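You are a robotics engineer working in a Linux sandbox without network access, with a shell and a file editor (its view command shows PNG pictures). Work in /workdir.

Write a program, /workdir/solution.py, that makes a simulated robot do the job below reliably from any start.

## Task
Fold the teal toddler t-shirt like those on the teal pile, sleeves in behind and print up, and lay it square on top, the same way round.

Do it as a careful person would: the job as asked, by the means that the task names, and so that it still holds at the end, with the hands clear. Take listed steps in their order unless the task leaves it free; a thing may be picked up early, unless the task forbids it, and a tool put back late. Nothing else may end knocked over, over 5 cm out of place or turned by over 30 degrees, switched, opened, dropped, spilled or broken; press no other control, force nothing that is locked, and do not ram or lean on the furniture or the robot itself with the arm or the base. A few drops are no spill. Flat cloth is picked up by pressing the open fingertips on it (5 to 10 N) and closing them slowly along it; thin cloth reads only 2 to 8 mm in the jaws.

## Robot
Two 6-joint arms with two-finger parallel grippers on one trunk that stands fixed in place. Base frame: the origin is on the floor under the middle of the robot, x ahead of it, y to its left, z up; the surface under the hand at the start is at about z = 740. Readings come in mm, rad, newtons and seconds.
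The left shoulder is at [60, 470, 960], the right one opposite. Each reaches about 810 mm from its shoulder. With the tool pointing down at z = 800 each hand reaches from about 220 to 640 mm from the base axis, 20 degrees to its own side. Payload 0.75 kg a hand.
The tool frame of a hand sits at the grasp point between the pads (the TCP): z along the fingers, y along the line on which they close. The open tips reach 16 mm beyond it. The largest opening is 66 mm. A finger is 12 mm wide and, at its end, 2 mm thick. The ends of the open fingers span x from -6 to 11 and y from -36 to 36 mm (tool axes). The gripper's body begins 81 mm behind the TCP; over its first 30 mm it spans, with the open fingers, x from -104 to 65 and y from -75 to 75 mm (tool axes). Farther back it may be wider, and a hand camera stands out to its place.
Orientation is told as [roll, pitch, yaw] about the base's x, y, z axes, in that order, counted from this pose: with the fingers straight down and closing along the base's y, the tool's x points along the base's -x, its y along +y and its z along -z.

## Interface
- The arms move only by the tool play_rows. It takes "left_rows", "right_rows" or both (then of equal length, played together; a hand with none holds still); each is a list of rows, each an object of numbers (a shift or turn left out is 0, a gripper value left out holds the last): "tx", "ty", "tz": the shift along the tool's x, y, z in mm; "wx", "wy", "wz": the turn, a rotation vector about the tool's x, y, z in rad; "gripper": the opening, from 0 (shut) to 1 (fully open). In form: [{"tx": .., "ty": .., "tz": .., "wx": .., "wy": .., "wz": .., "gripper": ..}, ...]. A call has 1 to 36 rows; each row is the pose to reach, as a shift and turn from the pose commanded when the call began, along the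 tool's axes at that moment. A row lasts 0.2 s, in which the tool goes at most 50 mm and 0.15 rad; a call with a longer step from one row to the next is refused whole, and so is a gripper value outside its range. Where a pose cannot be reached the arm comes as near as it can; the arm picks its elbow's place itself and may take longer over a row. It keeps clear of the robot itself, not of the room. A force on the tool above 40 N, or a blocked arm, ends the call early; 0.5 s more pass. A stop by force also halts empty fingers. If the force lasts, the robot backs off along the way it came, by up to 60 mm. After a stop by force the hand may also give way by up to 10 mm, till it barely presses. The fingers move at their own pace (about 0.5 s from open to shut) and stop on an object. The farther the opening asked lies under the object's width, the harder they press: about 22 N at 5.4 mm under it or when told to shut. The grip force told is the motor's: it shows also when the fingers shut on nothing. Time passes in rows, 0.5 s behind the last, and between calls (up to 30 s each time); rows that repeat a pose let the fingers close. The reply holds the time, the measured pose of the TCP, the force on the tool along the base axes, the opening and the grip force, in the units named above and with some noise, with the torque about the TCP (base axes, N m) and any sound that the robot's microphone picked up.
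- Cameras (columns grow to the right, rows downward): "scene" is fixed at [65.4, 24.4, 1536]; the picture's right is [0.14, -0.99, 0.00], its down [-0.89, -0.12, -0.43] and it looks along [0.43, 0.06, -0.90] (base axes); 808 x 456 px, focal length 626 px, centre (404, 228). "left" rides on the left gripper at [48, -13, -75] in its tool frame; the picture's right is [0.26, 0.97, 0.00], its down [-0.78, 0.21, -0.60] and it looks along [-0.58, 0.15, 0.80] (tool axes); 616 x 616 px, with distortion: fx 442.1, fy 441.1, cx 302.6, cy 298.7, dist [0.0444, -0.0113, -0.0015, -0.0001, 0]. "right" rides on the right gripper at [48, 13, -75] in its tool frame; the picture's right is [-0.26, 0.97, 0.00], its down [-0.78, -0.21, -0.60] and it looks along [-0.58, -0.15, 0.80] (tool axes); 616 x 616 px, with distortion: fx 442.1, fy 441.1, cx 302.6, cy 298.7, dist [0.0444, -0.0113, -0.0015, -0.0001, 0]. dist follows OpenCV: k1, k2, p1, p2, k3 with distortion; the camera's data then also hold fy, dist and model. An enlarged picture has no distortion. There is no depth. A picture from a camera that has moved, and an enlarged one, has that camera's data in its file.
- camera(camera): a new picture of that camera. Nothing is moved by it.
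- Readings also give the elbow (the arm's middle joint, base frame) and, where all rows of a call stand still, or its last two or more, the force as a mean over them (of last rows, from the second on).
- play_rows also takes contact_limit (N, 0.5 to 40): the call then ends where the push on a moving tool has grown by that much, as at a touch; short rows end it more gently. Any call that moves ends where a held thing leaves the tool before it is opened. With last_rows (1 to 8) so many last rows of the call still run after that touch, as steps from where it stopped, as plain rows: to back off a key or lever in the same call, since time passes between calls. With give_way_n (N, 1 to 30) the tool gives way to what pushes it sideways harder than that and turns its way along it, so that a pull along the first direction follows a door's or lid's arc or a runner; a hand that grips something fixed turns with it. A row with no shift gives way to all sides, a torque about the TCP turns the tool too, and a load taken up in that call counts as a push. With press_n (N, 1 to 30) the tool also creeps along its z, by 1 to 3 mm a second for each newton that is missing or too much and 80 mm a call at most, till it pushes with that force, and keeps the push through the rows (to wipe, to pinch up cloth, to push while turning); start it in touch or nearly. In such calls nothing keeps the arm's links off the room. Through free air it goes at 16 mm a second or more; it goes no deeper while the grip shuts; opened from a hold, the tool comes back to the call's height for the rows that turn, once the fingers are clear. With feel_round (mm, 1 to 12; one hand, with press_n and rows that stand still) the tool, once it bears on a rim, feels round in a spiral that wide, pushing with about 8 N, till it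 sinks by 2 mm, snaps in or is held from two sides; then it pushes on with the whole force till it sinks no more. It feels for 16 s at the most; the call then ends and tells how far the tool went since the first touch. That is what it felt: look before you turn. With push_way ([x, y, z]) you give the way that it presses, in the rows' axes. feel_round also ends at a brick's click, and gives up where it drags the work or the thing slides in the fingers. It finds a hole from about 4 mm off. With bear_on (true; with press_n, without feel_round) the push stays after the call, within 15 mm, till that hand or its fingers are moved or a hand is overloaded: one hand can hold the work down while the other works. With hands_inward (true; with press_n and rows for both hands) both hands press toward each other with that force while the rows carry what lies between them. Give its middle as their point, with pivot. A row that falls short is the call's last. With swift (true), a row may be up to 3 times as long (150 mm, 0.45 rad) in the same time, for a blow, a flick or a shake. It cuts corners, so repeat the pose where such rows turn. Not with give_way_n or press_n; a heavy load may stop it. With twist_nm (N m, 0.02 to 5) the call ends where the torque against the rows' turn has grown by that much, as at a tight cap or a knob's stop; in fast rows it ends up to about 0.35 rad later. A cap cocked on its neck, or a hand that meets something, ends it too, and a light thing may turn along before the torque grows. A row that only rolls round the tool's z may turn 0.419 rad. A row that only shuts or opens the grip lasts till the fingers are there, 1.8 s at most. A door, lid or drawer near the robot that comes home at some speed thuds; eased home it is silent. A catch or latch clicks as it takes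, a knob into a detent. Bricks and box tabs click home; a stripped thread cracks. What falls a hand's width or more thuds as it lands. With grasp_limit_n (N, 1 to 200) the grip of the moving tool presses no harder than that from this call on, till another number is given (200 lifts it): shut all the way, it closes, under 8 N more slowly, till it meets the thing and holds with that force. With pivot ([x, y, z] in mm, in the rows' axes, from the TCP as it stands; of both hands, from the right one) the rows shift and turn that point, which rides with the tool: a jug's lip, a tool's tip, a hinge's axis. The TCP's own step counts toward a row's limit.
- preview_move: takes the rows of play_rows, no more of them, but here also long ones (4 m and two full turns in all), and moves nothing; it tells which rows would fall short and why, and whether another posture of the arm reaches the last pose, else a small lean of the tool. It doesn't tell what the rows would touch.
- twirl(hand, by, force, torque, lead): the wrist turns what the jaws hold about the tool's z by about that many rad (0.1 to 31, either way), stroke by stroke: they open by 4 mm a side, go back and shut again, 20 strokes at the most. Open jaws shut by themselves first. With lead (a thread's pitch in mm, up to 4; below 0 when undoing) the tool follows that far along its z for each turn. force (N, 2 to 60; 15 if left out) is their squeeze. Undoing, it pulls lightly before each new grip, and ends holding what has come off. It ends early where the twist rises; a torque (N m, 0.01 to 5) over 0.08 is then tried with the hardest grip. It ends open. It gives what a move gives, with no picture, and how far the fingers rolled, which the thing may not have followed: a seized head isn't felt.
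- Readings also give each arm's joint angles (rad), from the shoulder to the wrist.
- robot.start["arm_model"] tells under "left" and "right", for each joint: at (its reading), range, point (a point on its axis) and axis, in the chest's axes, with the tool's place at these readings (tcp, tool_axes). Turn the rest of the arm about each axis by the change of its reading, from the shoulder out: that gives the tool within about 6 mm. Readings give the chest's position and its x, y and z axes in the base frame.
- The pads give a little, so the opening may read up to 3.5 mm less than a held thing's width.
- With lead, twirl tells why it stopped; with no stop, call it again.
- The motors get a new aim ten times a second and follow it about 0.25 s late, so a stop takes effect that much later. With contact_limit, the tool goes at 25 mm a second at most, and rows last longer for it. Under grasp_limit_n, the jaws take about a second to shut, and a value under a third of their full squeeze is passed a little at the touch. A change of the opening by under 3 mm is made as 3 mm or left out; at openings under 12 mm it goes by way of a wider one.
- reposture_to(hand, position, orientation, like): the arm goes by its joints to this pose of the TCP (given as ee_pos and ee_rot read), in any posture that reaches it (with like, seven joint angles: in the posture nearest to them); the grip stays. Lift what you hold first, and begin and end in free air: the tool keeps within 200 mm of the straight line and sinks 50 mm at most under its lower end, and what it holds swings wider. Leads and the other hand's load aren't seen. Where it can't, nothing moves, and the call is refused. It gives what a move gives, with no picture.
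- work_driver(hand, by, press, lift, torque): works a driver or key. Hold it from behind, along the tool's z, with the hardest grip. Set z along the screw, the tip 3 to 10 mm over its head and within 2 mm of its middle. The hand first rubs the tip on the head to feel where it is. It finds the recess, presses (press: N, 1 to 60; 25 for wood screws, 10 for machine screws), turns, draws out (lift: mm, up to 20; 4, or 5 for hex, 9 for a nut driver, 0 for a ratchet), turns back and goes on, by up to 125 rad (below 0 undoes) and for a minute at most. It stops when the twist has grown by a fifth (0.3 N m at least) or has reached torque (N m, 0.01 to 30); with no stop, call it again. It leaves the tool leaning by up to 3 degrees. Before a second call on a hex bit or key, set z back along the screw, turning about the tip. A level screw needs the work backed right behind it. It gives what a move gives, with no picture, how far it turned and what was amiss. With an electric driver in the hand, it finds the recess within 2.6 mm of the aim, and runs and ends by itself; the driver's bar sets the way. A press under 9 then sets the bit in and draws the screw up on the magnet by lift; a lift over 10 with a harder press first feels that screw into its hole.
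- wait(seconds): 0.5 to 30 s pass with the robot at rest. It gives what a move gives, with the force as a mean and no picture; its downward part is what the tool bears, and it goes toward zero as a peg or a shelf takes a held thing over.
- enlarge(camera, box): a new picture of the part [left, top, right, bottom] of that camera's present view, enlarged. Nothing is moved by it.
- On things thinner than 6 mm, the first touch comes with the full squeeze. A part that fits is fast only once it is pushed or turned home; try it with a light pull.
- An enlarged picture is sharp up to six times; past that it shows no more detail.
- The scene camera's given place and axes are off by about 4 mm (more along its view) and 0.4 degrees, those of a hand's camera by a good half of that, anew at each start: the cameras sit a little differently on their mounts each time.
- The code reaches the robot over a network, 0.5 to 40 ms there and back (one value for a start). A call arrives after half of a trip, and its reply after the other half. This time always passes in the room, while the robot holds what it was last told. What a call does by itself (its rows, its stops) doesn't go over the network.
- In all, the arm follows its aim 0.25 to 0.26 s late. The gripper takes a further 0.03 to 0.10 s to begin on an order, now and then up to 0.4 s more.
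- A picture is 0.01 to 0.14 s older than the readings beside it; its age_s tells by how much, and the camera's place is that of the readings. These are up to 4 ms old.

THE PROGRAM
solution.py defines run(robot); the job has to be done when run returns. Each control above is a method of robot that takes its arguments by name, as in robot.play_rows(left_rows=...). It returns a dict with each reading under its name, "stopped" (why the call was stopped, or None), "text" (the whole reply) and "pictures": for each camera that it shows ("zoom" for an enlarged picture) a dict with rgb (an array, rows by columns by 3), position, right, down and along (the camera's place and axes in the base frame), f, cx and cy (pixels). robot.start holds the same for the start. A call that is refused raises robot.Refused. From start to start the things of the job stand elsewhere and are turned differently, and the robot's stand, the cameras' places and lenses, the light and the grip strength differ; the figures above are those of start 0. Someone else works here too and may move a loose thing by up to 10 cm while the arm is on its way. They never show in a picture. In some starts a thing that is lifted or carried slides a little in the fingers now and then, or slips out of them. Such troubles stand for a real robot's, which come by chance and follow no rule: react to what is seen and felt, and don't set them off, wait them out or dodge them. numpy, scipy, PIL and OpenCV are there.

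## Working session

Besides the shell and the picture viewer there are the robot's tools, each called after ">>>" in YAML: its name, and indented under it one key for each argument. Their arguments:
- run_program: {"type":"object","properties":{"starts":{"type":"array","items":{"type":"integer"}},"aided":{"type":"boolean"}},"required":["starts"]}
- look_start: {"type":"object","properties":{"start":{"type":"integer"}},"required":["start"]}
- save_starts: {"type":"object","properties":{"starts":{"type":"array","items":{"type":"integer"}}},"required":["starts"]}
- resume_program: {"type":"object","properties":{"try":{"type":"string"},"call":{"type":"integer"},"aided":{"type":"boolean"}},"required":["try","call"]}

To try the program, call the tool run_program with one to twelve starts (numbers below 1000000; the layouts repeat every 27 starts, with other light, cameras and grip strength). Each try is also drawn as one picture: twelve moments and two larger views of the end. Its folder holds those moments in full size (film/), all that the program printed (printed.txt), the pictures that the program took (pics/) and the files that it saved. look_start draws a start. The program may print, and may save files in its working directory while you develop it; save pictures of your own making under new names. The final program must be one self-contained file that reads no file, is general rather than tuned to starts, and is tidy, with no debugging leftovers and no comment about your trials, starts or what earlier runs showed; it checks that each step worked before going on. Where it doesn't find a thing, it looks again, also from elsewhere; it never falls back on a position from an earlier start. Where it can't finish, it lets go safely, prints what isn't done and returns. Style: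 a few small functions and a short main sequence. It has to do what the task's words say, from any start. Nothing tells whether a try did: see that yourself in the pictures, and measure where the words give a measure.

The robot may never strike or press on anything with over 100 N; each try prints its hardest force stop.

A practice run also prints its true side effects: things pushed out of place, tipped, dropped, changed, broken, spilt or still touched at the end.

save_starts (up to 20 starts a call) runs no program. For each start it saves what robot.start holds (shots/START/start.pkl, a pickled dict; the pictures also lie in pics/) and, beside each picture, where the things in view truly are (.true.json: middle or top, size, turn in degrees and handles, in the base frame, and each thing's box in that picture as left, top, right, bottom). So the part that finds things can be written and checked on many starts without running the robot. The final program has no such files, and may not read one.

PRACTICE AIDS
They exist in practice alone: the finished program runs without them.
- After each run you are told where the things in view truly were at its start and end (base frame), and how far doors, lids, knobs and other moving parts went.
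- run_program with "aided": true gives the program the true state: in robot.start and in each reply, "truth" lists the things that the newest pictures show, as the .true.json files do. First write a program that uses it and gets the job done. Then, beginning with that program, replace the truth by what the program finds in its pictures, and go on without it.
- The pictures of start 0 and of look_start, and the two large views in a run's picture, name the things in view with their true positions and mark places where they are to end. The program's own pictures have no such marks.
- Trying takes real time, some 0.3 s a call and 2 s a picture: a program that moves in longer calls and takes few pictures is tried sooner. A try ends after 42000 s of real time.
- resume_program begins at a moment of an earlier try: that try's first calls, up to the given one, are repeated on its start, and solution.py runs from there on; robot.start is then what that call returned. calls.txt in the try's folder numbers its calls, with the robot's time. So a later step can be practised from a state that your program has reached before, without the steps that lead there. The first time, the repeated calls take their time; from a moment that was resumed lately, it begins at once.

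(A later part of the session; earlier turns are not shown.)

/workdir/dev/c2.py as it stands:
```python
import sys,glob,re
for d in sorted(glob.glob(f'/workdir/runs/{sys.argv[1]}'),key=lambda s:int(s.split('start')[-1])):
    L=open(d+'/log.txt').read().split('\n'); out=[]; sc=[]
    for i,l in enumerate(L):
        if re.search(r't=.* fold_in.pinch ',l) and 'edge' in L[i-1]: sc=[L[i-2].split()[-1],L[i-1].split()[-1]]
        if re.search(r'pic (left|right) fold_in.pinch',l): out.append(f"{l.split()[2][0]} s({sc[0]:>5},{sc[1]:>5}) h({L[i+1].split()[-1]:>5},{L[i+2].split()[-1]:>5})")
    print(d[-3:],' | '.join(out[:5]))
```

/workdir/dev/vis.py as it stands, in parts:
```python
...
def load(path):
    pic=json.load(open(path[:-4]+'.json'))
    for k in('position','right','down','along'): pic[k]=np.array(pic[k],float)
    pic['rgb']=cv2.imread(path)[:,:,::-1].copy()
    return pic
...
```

View /workdir/m.png

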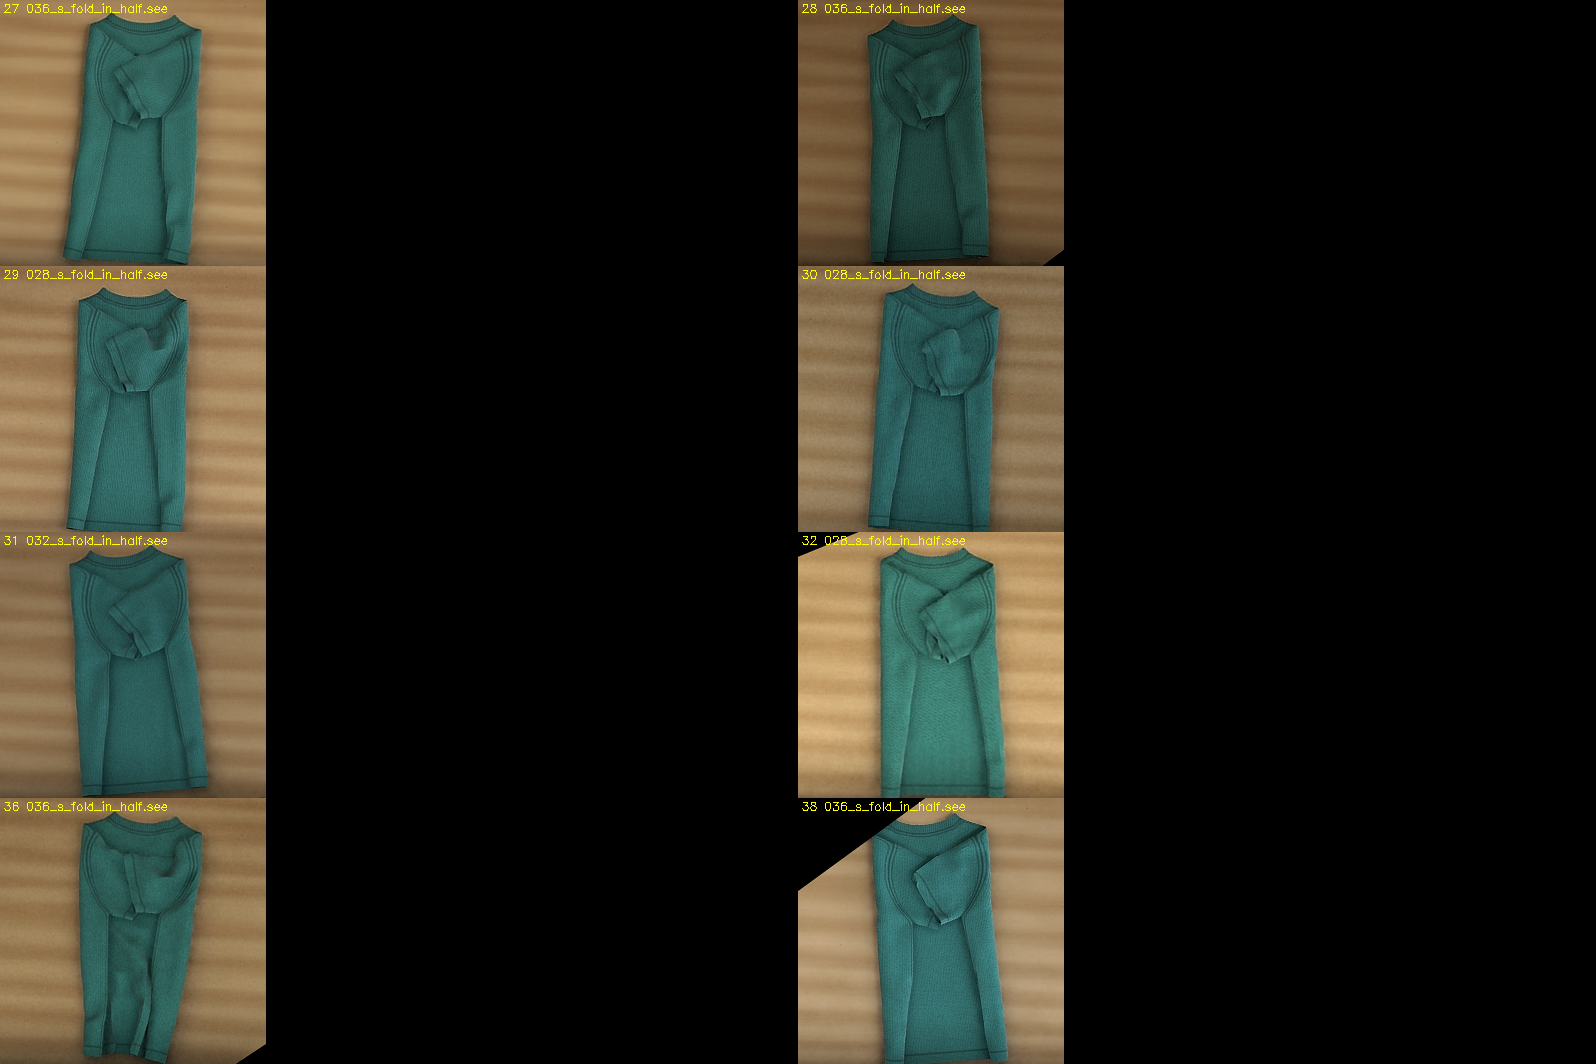

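```bash
cd /workdir; python3 dev/g.py 025 27,28,29,30,31,32,36,38 '*_s_fold_in_half,fold_in_half,turn_round,lay_on_pile' 8 200 150; sed -n '/^def fold_sleeve/,/^def draw_near/p' runs/025_start27/solution.py; grep -n "^[A-Z_, ]* = " runs/025_start27/solution.py | tail -8; head -qn1 runs/025*/log.txt | cut -c1-200
```

```text
def fold_sleeve(arms, shirt, hand, before, after):
    """Take the sleeve by its cuff and lay it, and that side of the shirt with it, on the back."""
    side, shirt = SIDE[hand], see(arms, before, shirt).frame
    outward = shirt.axis(side * 122)
    cuff = Hold(shirt.at(255, side * 212), outward, lean(downward(shirt.yaw + side * 32), outward, 3))
    shift = pinch(arms, before, shirt, {hand: cuff})[hand]
    start, end = cuff.edge - BITE * outward + shift, shirt.at(SLEEVE_LANDING, 0) + shift
    arc = [(0, 12), (0.12, 26), (0.3, 38), (0.5, 42), (0.7, 38), (0.88, 23), (1, 12)]
    arms.move({hand: [Way(blend(start, end, share) + height * UP, downward(shirt.yaw + side * (32 - 64 * share)), 0, 25)
                      for share, height in arc]})
    check_held(arms, [hand], 0.3)
    clear = end - 35 * side * shirt.axis(90 - side * 32) + 15 * UP
    arms.move({hand: [Way(opening=22), Way(clear, step=15), Way(clear + 60 * UP)]})
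    arms.park([hand])
    return see(arms, after, shirt).frame


def draw_near(arms, strip):
391:BITE, OVERHANG = 26, 8
392:SCOOP_LEAN = 24
393:SCOOP = [(-18, 56), (10, 36), (28, 0)]
394:SCOOP_PRESS = 2
522:SLEEVE_LANDING = 273
523:LAND_PAST_HEM = 16
524:GRIP_INSET = 38
525:LAY_DRAG = 8
variant {'LAND_PAST_HEM': 16, 'SCOOP_LEAN': 24}
variant {'LAND_PAST_HEM': 8, 'SCOOP_LEAN': 24}
variant {'LAND_PAST_HEM': 0, 'SCOOP_LEAN': 24}
variant {'LAND_PAST_HEM': 16, 'SCOOP_LEAN': 20}
variant {'LAND_PAST_HEM': 8, 'SCOOP_LEAN': 20}
variant {'LAND_PAST_HEM': 0, 'SCOOP_LEAN': 20}
variant {'LAND_PAST_HEM': 16, 'SCOOP_LEAN': 24}
variant {'LAND_PAST_HEM': 8, 'SCOOP_LEAN': 24}
variant {'LAND_PAST_HEM': 0, 'SCOOP_LEAN': 24}
variant {'LAND_PAST_HEM': 16, 'SCOOP_LEAN': 20}
variant {'LAND_PAST_HEM': 8, 'SCOOP_LEAN': 20}
variant {'LAND_PAST_HEM': 0, 'SCOOP_LEAN': 20}
```

View /workdir/m.png

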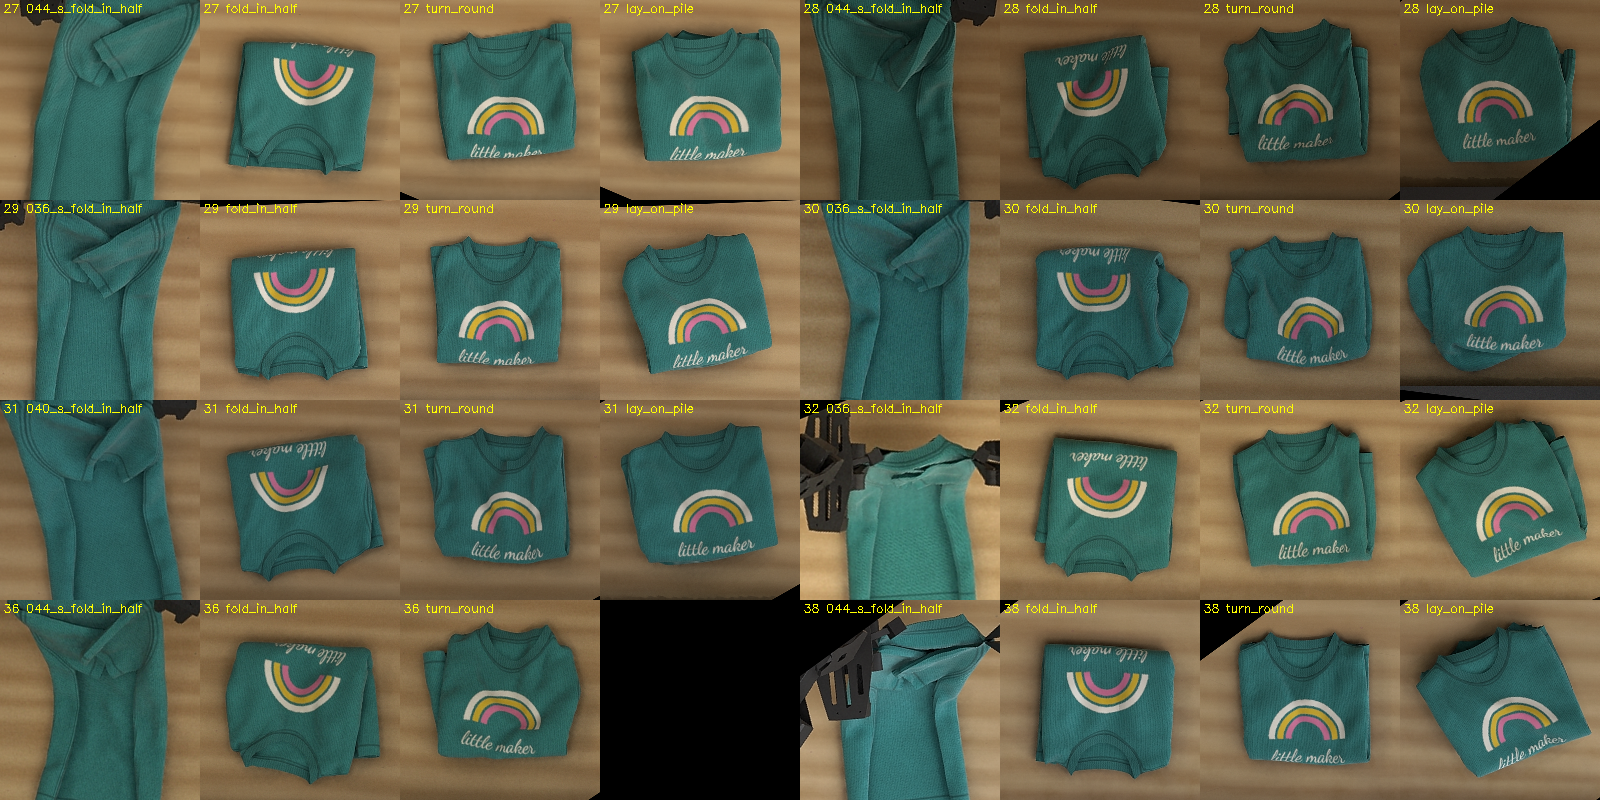

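```bash
cd /workdir; cat dev/kin.py; python3 - <<'E'
import glob,json,numpy as np
out=[]
for f in glob.glob('runs/03[1-4]_start*/pics/000_scene.json'):
    p=json.load(open(f)); P,r,d,a=[np.array(p[k]) for k in('position','right','down','along')]
    lim=[]
    for y in(90,0,-90):
        X=np.stack([np.arange(150,1200),np.full(1050,y),np.full(1050,748)],1)-P; u=p['cx']+p['f']*(X@r)/(X@a); v=p['cy']+p['f']*(X@d)/(X@a)
        ok=(u>0)&(u<808)&(v>0)&(v<456); lim+=[150+np.flatnonzero(ok)[-1]]
    ok=None
    out.append(lim)
o=np.array(out); print(len(o)); print(np.percentile(o,[0,5,10,20,30,50],axis=0).round())
E
```

```text
import numpy as np
SH={'left':np.array([60,470,960.]),'right':np.array([60,-470,960.])}
def joints(h,tip,R):
    """az, q2, q3, q4, q5, q6 (deg) on the start's branch"""
    w=tip-216*R[:,2]-SH[h]; az=np.arctan2(w[1],w[0]); r=np.hypot(w[0],w[1]); d=np.hypot(r,w[2])
    c=(306**2+d*d-300**2)/(2*306*d)
    if c>1: return None
    up=np.arctan2(r,w[2])-np.arccos(c); e=np.array([np.cos(az),np.sin(az),0]); z=np.array([0,0,1.])
    E=306*(np.sin(up)*e+np.cos(up)*z); f=(w-E)/300; a=np.cross(z,e); dn=np.cross(a,f)
    t=R[:,2]; q5=np.arccos(t@f); q4=np.arctan2(t@a,t@dn)
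    a2=np.cross(f,t); a2/=np.linalg.norm(a2)
    q6=np.arctan2(np.cross(a2,R[:,1])@t,a2@R[:,1])
    return np.degrees([az,up-0.196,np.arccos(np.clip(E@f/306,-1,1)),q4,q5,q6])
BODY=np.array([[x,y,z] for x in(-104,-50,0,65) for y in(-75,0,75) for z in(-97,-127)]+[[85,y,-95] for y in(-30,30)]+[[x,y,-160] for x in(-104,40) for y in(-40,40)]+[[0,y,0] for y in(-36,36)],float)
class Check:
    def __init__(s): s.worst={}; s.prev={}
    def note(s,k,v,tag):
        if k not in s.worst or v<s.worst[k][0]: s.worst[k]=(round(float(v),1),tag)
    def row(s,P,tag):
        for h,(p,R) in P.items():
            q=joints(h,p,R)
            if q is None: s.note(h+' reach',-99,tag); continue
            s.note(h+' q2',70-q[1],tag); s.note(h+' q5',126-q[4],tag); s.note(h+' q5min',q[4],tag)
            if h in s.prev: q[5]+=360*np.round((s.prev[h][5]-q[5])/360)
            s.note(h+' roll',175-abs(q[5]),tag); s.prev[h]=q
            B=p+BODY@R.T; s.note(h+' plate',np.max([B[:,0]-180,B[:,2]-850],0).min(),tag); s.note(h+' table',B[:-2,2].min()-740,tag)
        A,B=[p+BODY@R.T for p,R in P.values()]; n=P['left'][0]-P['right'][0]; n[2]=0; n/=np.linalg.norm(n)
        s.note('hands',(A@n).min()-(B@n).max(),tag)
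if __name__=='__main__':
    import pickle; from scipy.spatial.transform import Rotation as Rot
    for s in(0,1):
      st=pickle.load(open(f'/workdir/shots/{s}/start.pkl','rb'))
      for h in SH:
        R=Rot.from_euler('xyz',st[h+'_ee_rot']).as_matrix()@np.diag([-1,1,-1]); print(joints(h,np.array(st[h+'_ee_pos'])+16*R[:,2],R).round(1),np.degrees(st[h+'_joint angles']).round(1))
48
[[461. 487. 507.]
 [488. 525. 538.]
 [522. 538. 558.]
 [643. 684. 678.]
 [689. 713. 720.]
 [754. 759. 763.]]
```

View /workdir/runs/034_start218/film/09_190s.png

```text
The path /workdir/runs/034_start218/film/09_190s.png does not exist. Please provide a valid path.
```

```bash
cd /workdir; ls runs/034_start218/film; sed -n '/pic scene centre.see/,$p' runs/034_start227/log.txt | tail -n +12 | cut -c1-200 | head -24; grep -B6 -m1 TROUBLE runs/034_start223/log.txt | cut -c1-200; python3 dev/g.py 034 227 '*_s_centre.see:*,*smooth_out*:0,*smooth_out*:1' 4 400 300; cp m.png m1.png; python3 dev/g.py 034 223 '*_s_see:4,*_r_fold_in.pinch:1' 2 600 300
```

```text
00_0s.png
01_20s.png
02_43s.png
03_69s.png
04_95s.png
05_111s.png
06_141s.png
07_165s.png
08_183s.png
09_195s.png
10_205s.png
11_233s.png
#9 pic scene centre.slide.check_unmoved teal t:[437.0, 115.0, 742.0],None c=[[239.0, -45.0, 742.0], [225.0, 256.0, 742.0]] n=[617.0, 124.0, 742.0] folded:[451.0, -383.0, 750.0],-99.0 folded:[446.0, -3
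   find open shirt [0.48 1.  ] exp [519. 120.] 3 -> [520. 120.] 2.9 size [398. 472.]
#10 t=14.3 centre.slide L [435 247 732] e=[ 1 -6 14] F=[-10   2  17] g=49.9/1 R [448 -14 729] e=[ 1  7 17] F=[-14 -12  15] g=49.3/1  
#11 t=17.7 centre.slide L [479 125 830] e=[ -2   3 -19] F=[-1  1 -6] g=49.3/0 R [ 479 -125  830] e=[ -6   1 -19] F=[-1 -1 -6] g=49.0/0  
#13 pic scene centre.see teal t:[465.0, 19.0, 744.0],None c=[[269.0, -128.0, 742.0], [294.0, 172.0, 742.0]] n=[629.0, 36.0, 742.0] folded:[446.0, -387.0, 770.0],-96.0 folded:[451.0, -383.0, 750.0],-99
   find open shirt [0.58 0.94] exp [559.   0.] 0 -> [570.   2.] -4.1 size [399. 468.]
#14 pic scene smooth_out.see teal t:[465.0, 19.0, 744.0],None c=[[269.0, -128.0, 742.0], [294.0, 172.0, 742.0]] n=[629.0, 36.0, 742.0] folded:[446.0, -387.0, 770.0],-96.0 folded:[451.0, -383.0, 750.0]
   find open shirt [0.58 0.94] exp [570.   2.] -4 -> [570.   2.] -4.2 size [399. 468.]
   edge -0.7
   edge 0.4
#15 t=23.6 smooth_out.slide L [343 139 775] e=[ 2 -2  8] F=[1 0 4] g=50.5/0 R [ 325 -100  775] e=[0 4 7] F=[2 2 4] g=49.0/0  
#16 pic scene smooth_out.slide.check_unmoved teal t:[465.0, 19.0, 744.0],None c=[[269.0, -128.0, 742.0], [294.0, 172.0, 742.0]] n=[629.0, 36.0, 742.0] folded:[451.0, -383.0, 750.0],-99.0 folded:[446.0
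   find open shirt [0.47 0.88] exp [570.   2.] -4 -> [539.  26.] 7.0 size [393. 474.]
TROUBLE smooth_out.slide.check_unmoved the open shirt has been moved
#17 t=25.9 let_go L [343 139 890] e=[ -4   1 -10] F=[-1  0 -6] g=30.4/0 R [ 325 -100  890] e=[ -4  -3 -12] F=[-1  0 -6] g=30.2/0  
#19 pic scene smooth_out.see teal t:[465.0, 19.0, 744.0],None c=[[269.0, -128.0, 742.0], [294.0, 172.0, 742.0]] n=[629.0, 36.0, 742.0] folded:[446.0, -387.0, 770.0],-96.0 folded:[451.0, -383.0, 750.0]
   find open shirt [0.58 0.94] exp [570.   2.] -4 -> [570.   2.] -4.2 size [399. 468.]
   edge -0.8
   edge 0.5
#20 t=31.3 smooth_out.slide L [343 139 775] e=[ 4 -2  6] F=[1 1 5] g=50.5/0 R [ 325 -100  775] e=[2 2 7] F=[1 0 4] g=49.9/0  
#21 pic scene smooth_out.slide.check_unmoved teal t:[465.0, 19.0, 744.0],None c=[[269.0, -128.0, 742.0], [294.0, 172.0, 742.0]] n=[629.0, 36.0, 742.0] folded:[451.0, -383.0, 750.0],-99.0 folded:[446.0
   find open shirt [0.48 0.88] exp [570.   2.] -4 -> [540.  25.] 7.3 size [393. 474.]
TROUBLE smooth_out.slide.check_unmoved the open shirt has been moved
#22 t=33.5 let_go L [343 139 890] e=[ -3   3 -12] F=[ 0  0 -6] g=30.4/0 R [ 325 -100  890] e=[ -2  -2 -12] F=[-2  0 -7] g=29.9/0  
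#57 t=95.3 fold_in.pinch R [ 477 -183  758] e=[1 2 8] F=[-3 -3  4] g=34.2/0  
#58 pic scene fold_in.pinch.check_unmoved teal t:[444.0, -18.0, 746.0],None c=[[253.0, -22.0, 760.0], [257.0, 25.0, 754.0]] n=[624.0, -1.0, 742.0] folded:[438.0, -298.0, 750.0],-61.0 folded:[438.0, -3
   find half-folded shirt [0.91 0.99] exp [518.   2.] -1 -> [519.   2.] -0.7 size [387. 300.]
#59 pic right fold_in.pinch
   edge 4.5
   edge None
TROUBLE fold_in.pinch the cloth's edge is not where it was
```

```bash
cd /workdir; python3 - <<'E'
import cv2,numpy as np
a=cv2.imread('m1.png'); b=cv2.imread('m.png'); c=cv2.imread('runs/034_start218/film/09_195s.png')
b=cv2.resize(b,(1000,500)); c=cv2.resize(c,(600,int(600*c.shape[0]/c.shape[1]))); c=np.vstack([c,np.zeros((max(0,500-len(c)),600,3),np.uint8)])[:500]
cv2.imwrite('m2.png',np.vstack([a,np.hstack([b,c])]))
E
```

```text
(no output)
```

View /workdir/m2.png

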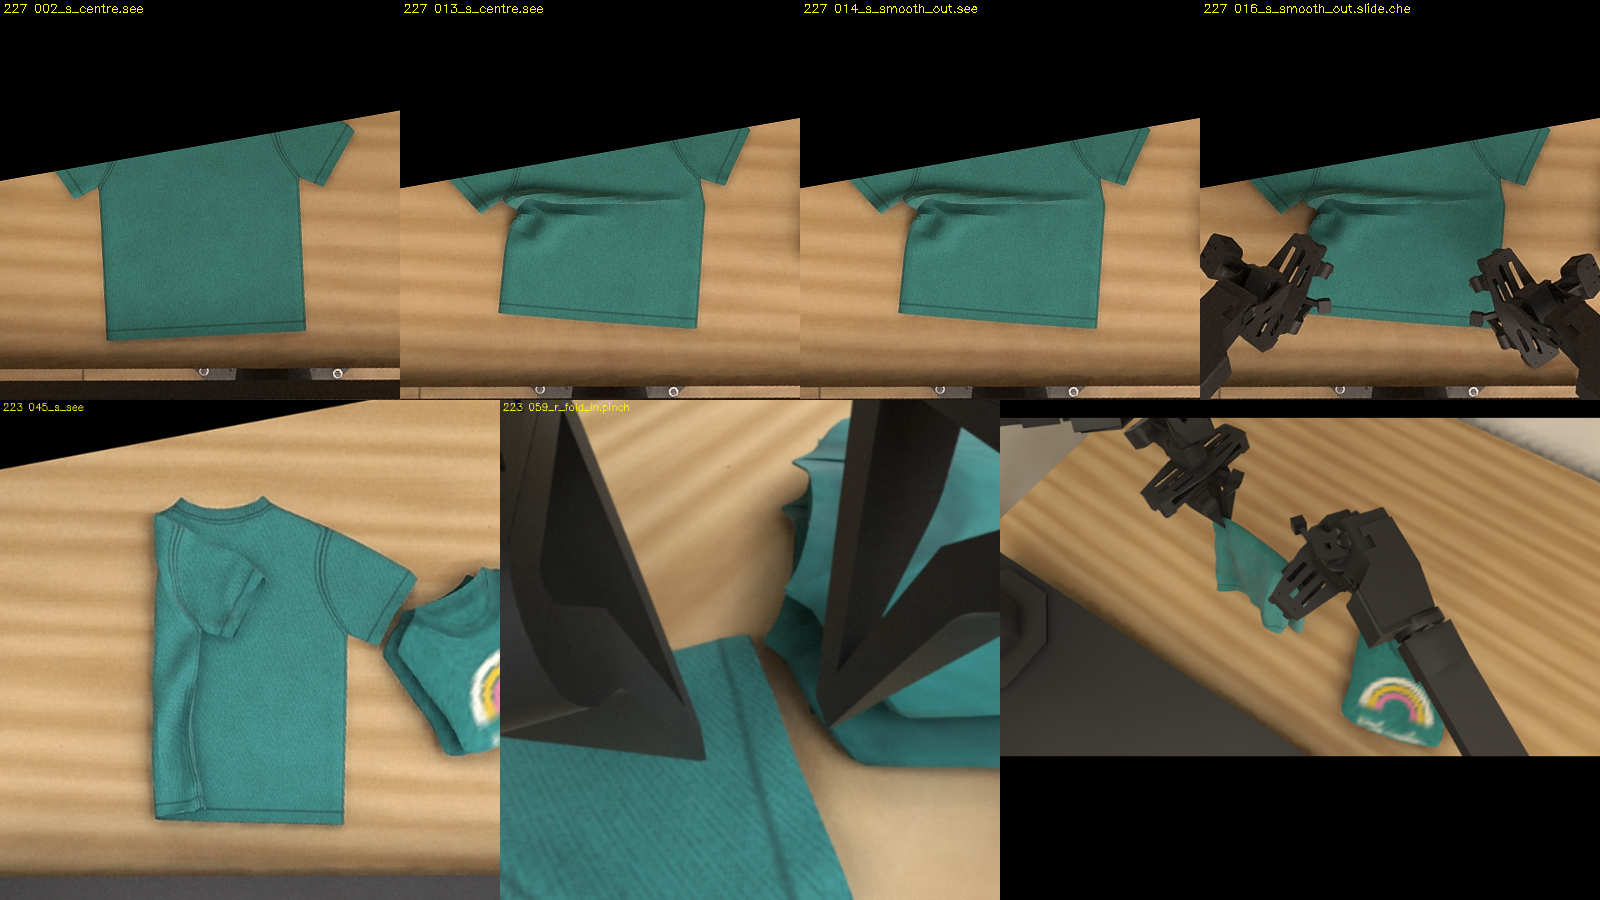

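```bash
cd /workdir; for s in 216 217 221 218 226; do echo == $s; grep -A1 "fold_in.pinch .*g=[0-9]\.[0-9]/2\|fold_in.pinch .*g=[0-9]\.[0-9]/1" runs/034_start$s/log.txt | grep "^#" | cut -d' ' -f4- | paste - - ; done; python3 dev/c2.py '034*' | grep "^21[678]\|^22[16]";  python3 dev/g.py 034 216,217,221 '*_s_see:0,*_s_see:1,*_s_see:3,*_s_see:5,*_s_see:7' 5 320 250
```

```text
== 216
L [287 118 730] e=[6 0 9] F=[-5 11  9] g=2.2/29  	L [288  25 752] e=[3 1 3] F=[-8 15  3] g=2.0/28  
R [ 277 -122  733] e=[3 1 8] F=[ -5 -10   7] g=2.4/23  	R [279 -32 752] e=[2 1 6] F=[ -5 -13   3] g=2.4/22  
R [ 500 -197  727] e=[ 4  3 13] F=[-12  -8  10] g=3.2/16  	R [522   4 752] e=[3 1 9] F=[5 3 4] g=3.1/15  
== 217
R [ 277 -118  730] e=[ 6  2 11] F=[ -5 -11  13] g=2.4/23  	R [280 -36 752] e=[ 2 -1  5] F=[ -6 -12   4] g=2.4/23  
R [ 503 -171  727] e=[ 6  3 15] F=[-13  -9  11] g=2.8/22  	R [530   5 752] e=[2 0 7] F=[-3 -4  4] g=2.4/20  
== 221
L [289 136 733] e=[ 6 -2 11] F=[-6 11 14] g=2.2/19  	L [289  49 752] e=[0 1 7] F=[-6 13  3] g=2.2/19  
L [515 178 727] e=[ 7 -5 16] F=[-15  10  14] g=2.5/23  	L [535  -4 752] e=[ 2 -1  6] F=[0 1 4] g=2.2/23  
R [ 274 -106  732] e=[ 6  3 12] F=[ -6 -12  16] g=2.5/20  	R [275 -22 752] e=[3 0 4] F=[ -7 -15   3] g=2.5/21  
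R [ 485 -183  728] e=[ 5  4 16] F=[-15 -10  14] g=2.5/25  	R [526   4 752] e=[0 0 3] F=[-8 -9  4] g=2.5/25  
== 218
L [508 184 731] e=[ 5  0 11] F=[-14   9  10] g=2.3/27  	L [527 -17 752] e=[3 0 6] F=[-3  4  4] g=2.1/27  
R [ 266 -105  730] e=[ 5  3 10] F=[ -4 -10  10] g=2.6/28  	R [269 -17 752] e=[ 3 -1  4] F=[ -5 -12   3] g=2.6/28  
== 226
R [ 273 -128  733] e=[ 7  2 10] F=[-4 -9 12] g=3.1/22  	R [273 -44 752] e=[ 3 -2  5] F=[ -6 -12   2] g=3.1/22  
R [ 505 -179  727] e=[ 7  2 15] F=[-13 -10  13] g=3.5/17  	R [521  25 752] e=[4 0 8] F=[-1  0  3] g=3.5/16  
216 l s( -2.7, -0.8) h( -9.3,-11.9) | l s( -6.1, -0.7) h(  4.6,-14.3) | r s( -3.2, -5.8) h( -8.8,  6.3) | r s( -0.6, None) h( 11.2, 12.4)
217 l s(-13.4, -3.3) h( -3.3, -3.3) | l s(-25.2, -4.2) h( -0.8, -5.1) | r s( -3.3,-13.8) h( -2.7,  7.3) | r s(-10.2, -5.9) h(  6.2,  4.0)
218 l s( -4.5, -1.7) h( -2.5,  0.2) | l s( -3.1,  0.4) h(  2.3, -4.8) | r s( -5.0, -8.7) h( -6.9,  0.6) | r s( -5.6, -3.2) h(  9.6, -3.5)
221 l s( -3.1, -1.2) h( -4.9,  1.8) | l s( -6.6, -1.1) h(  3.9, -2.7) | r s( -6.8, -1.5) h( -2.3, -0.0) | r s(  4.5,  2.1) h(  1.5, -0.8)
226 l s( -1.4, -0.3) h(  8.0,  2.3) | l s( -1.3,  2.8) h(-12.7,  7.6) | r s( -1.4, -7.0) h(  2.3,  6.3) | r s( -2.0,  1.3) h( -3.0,  5.8)
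```

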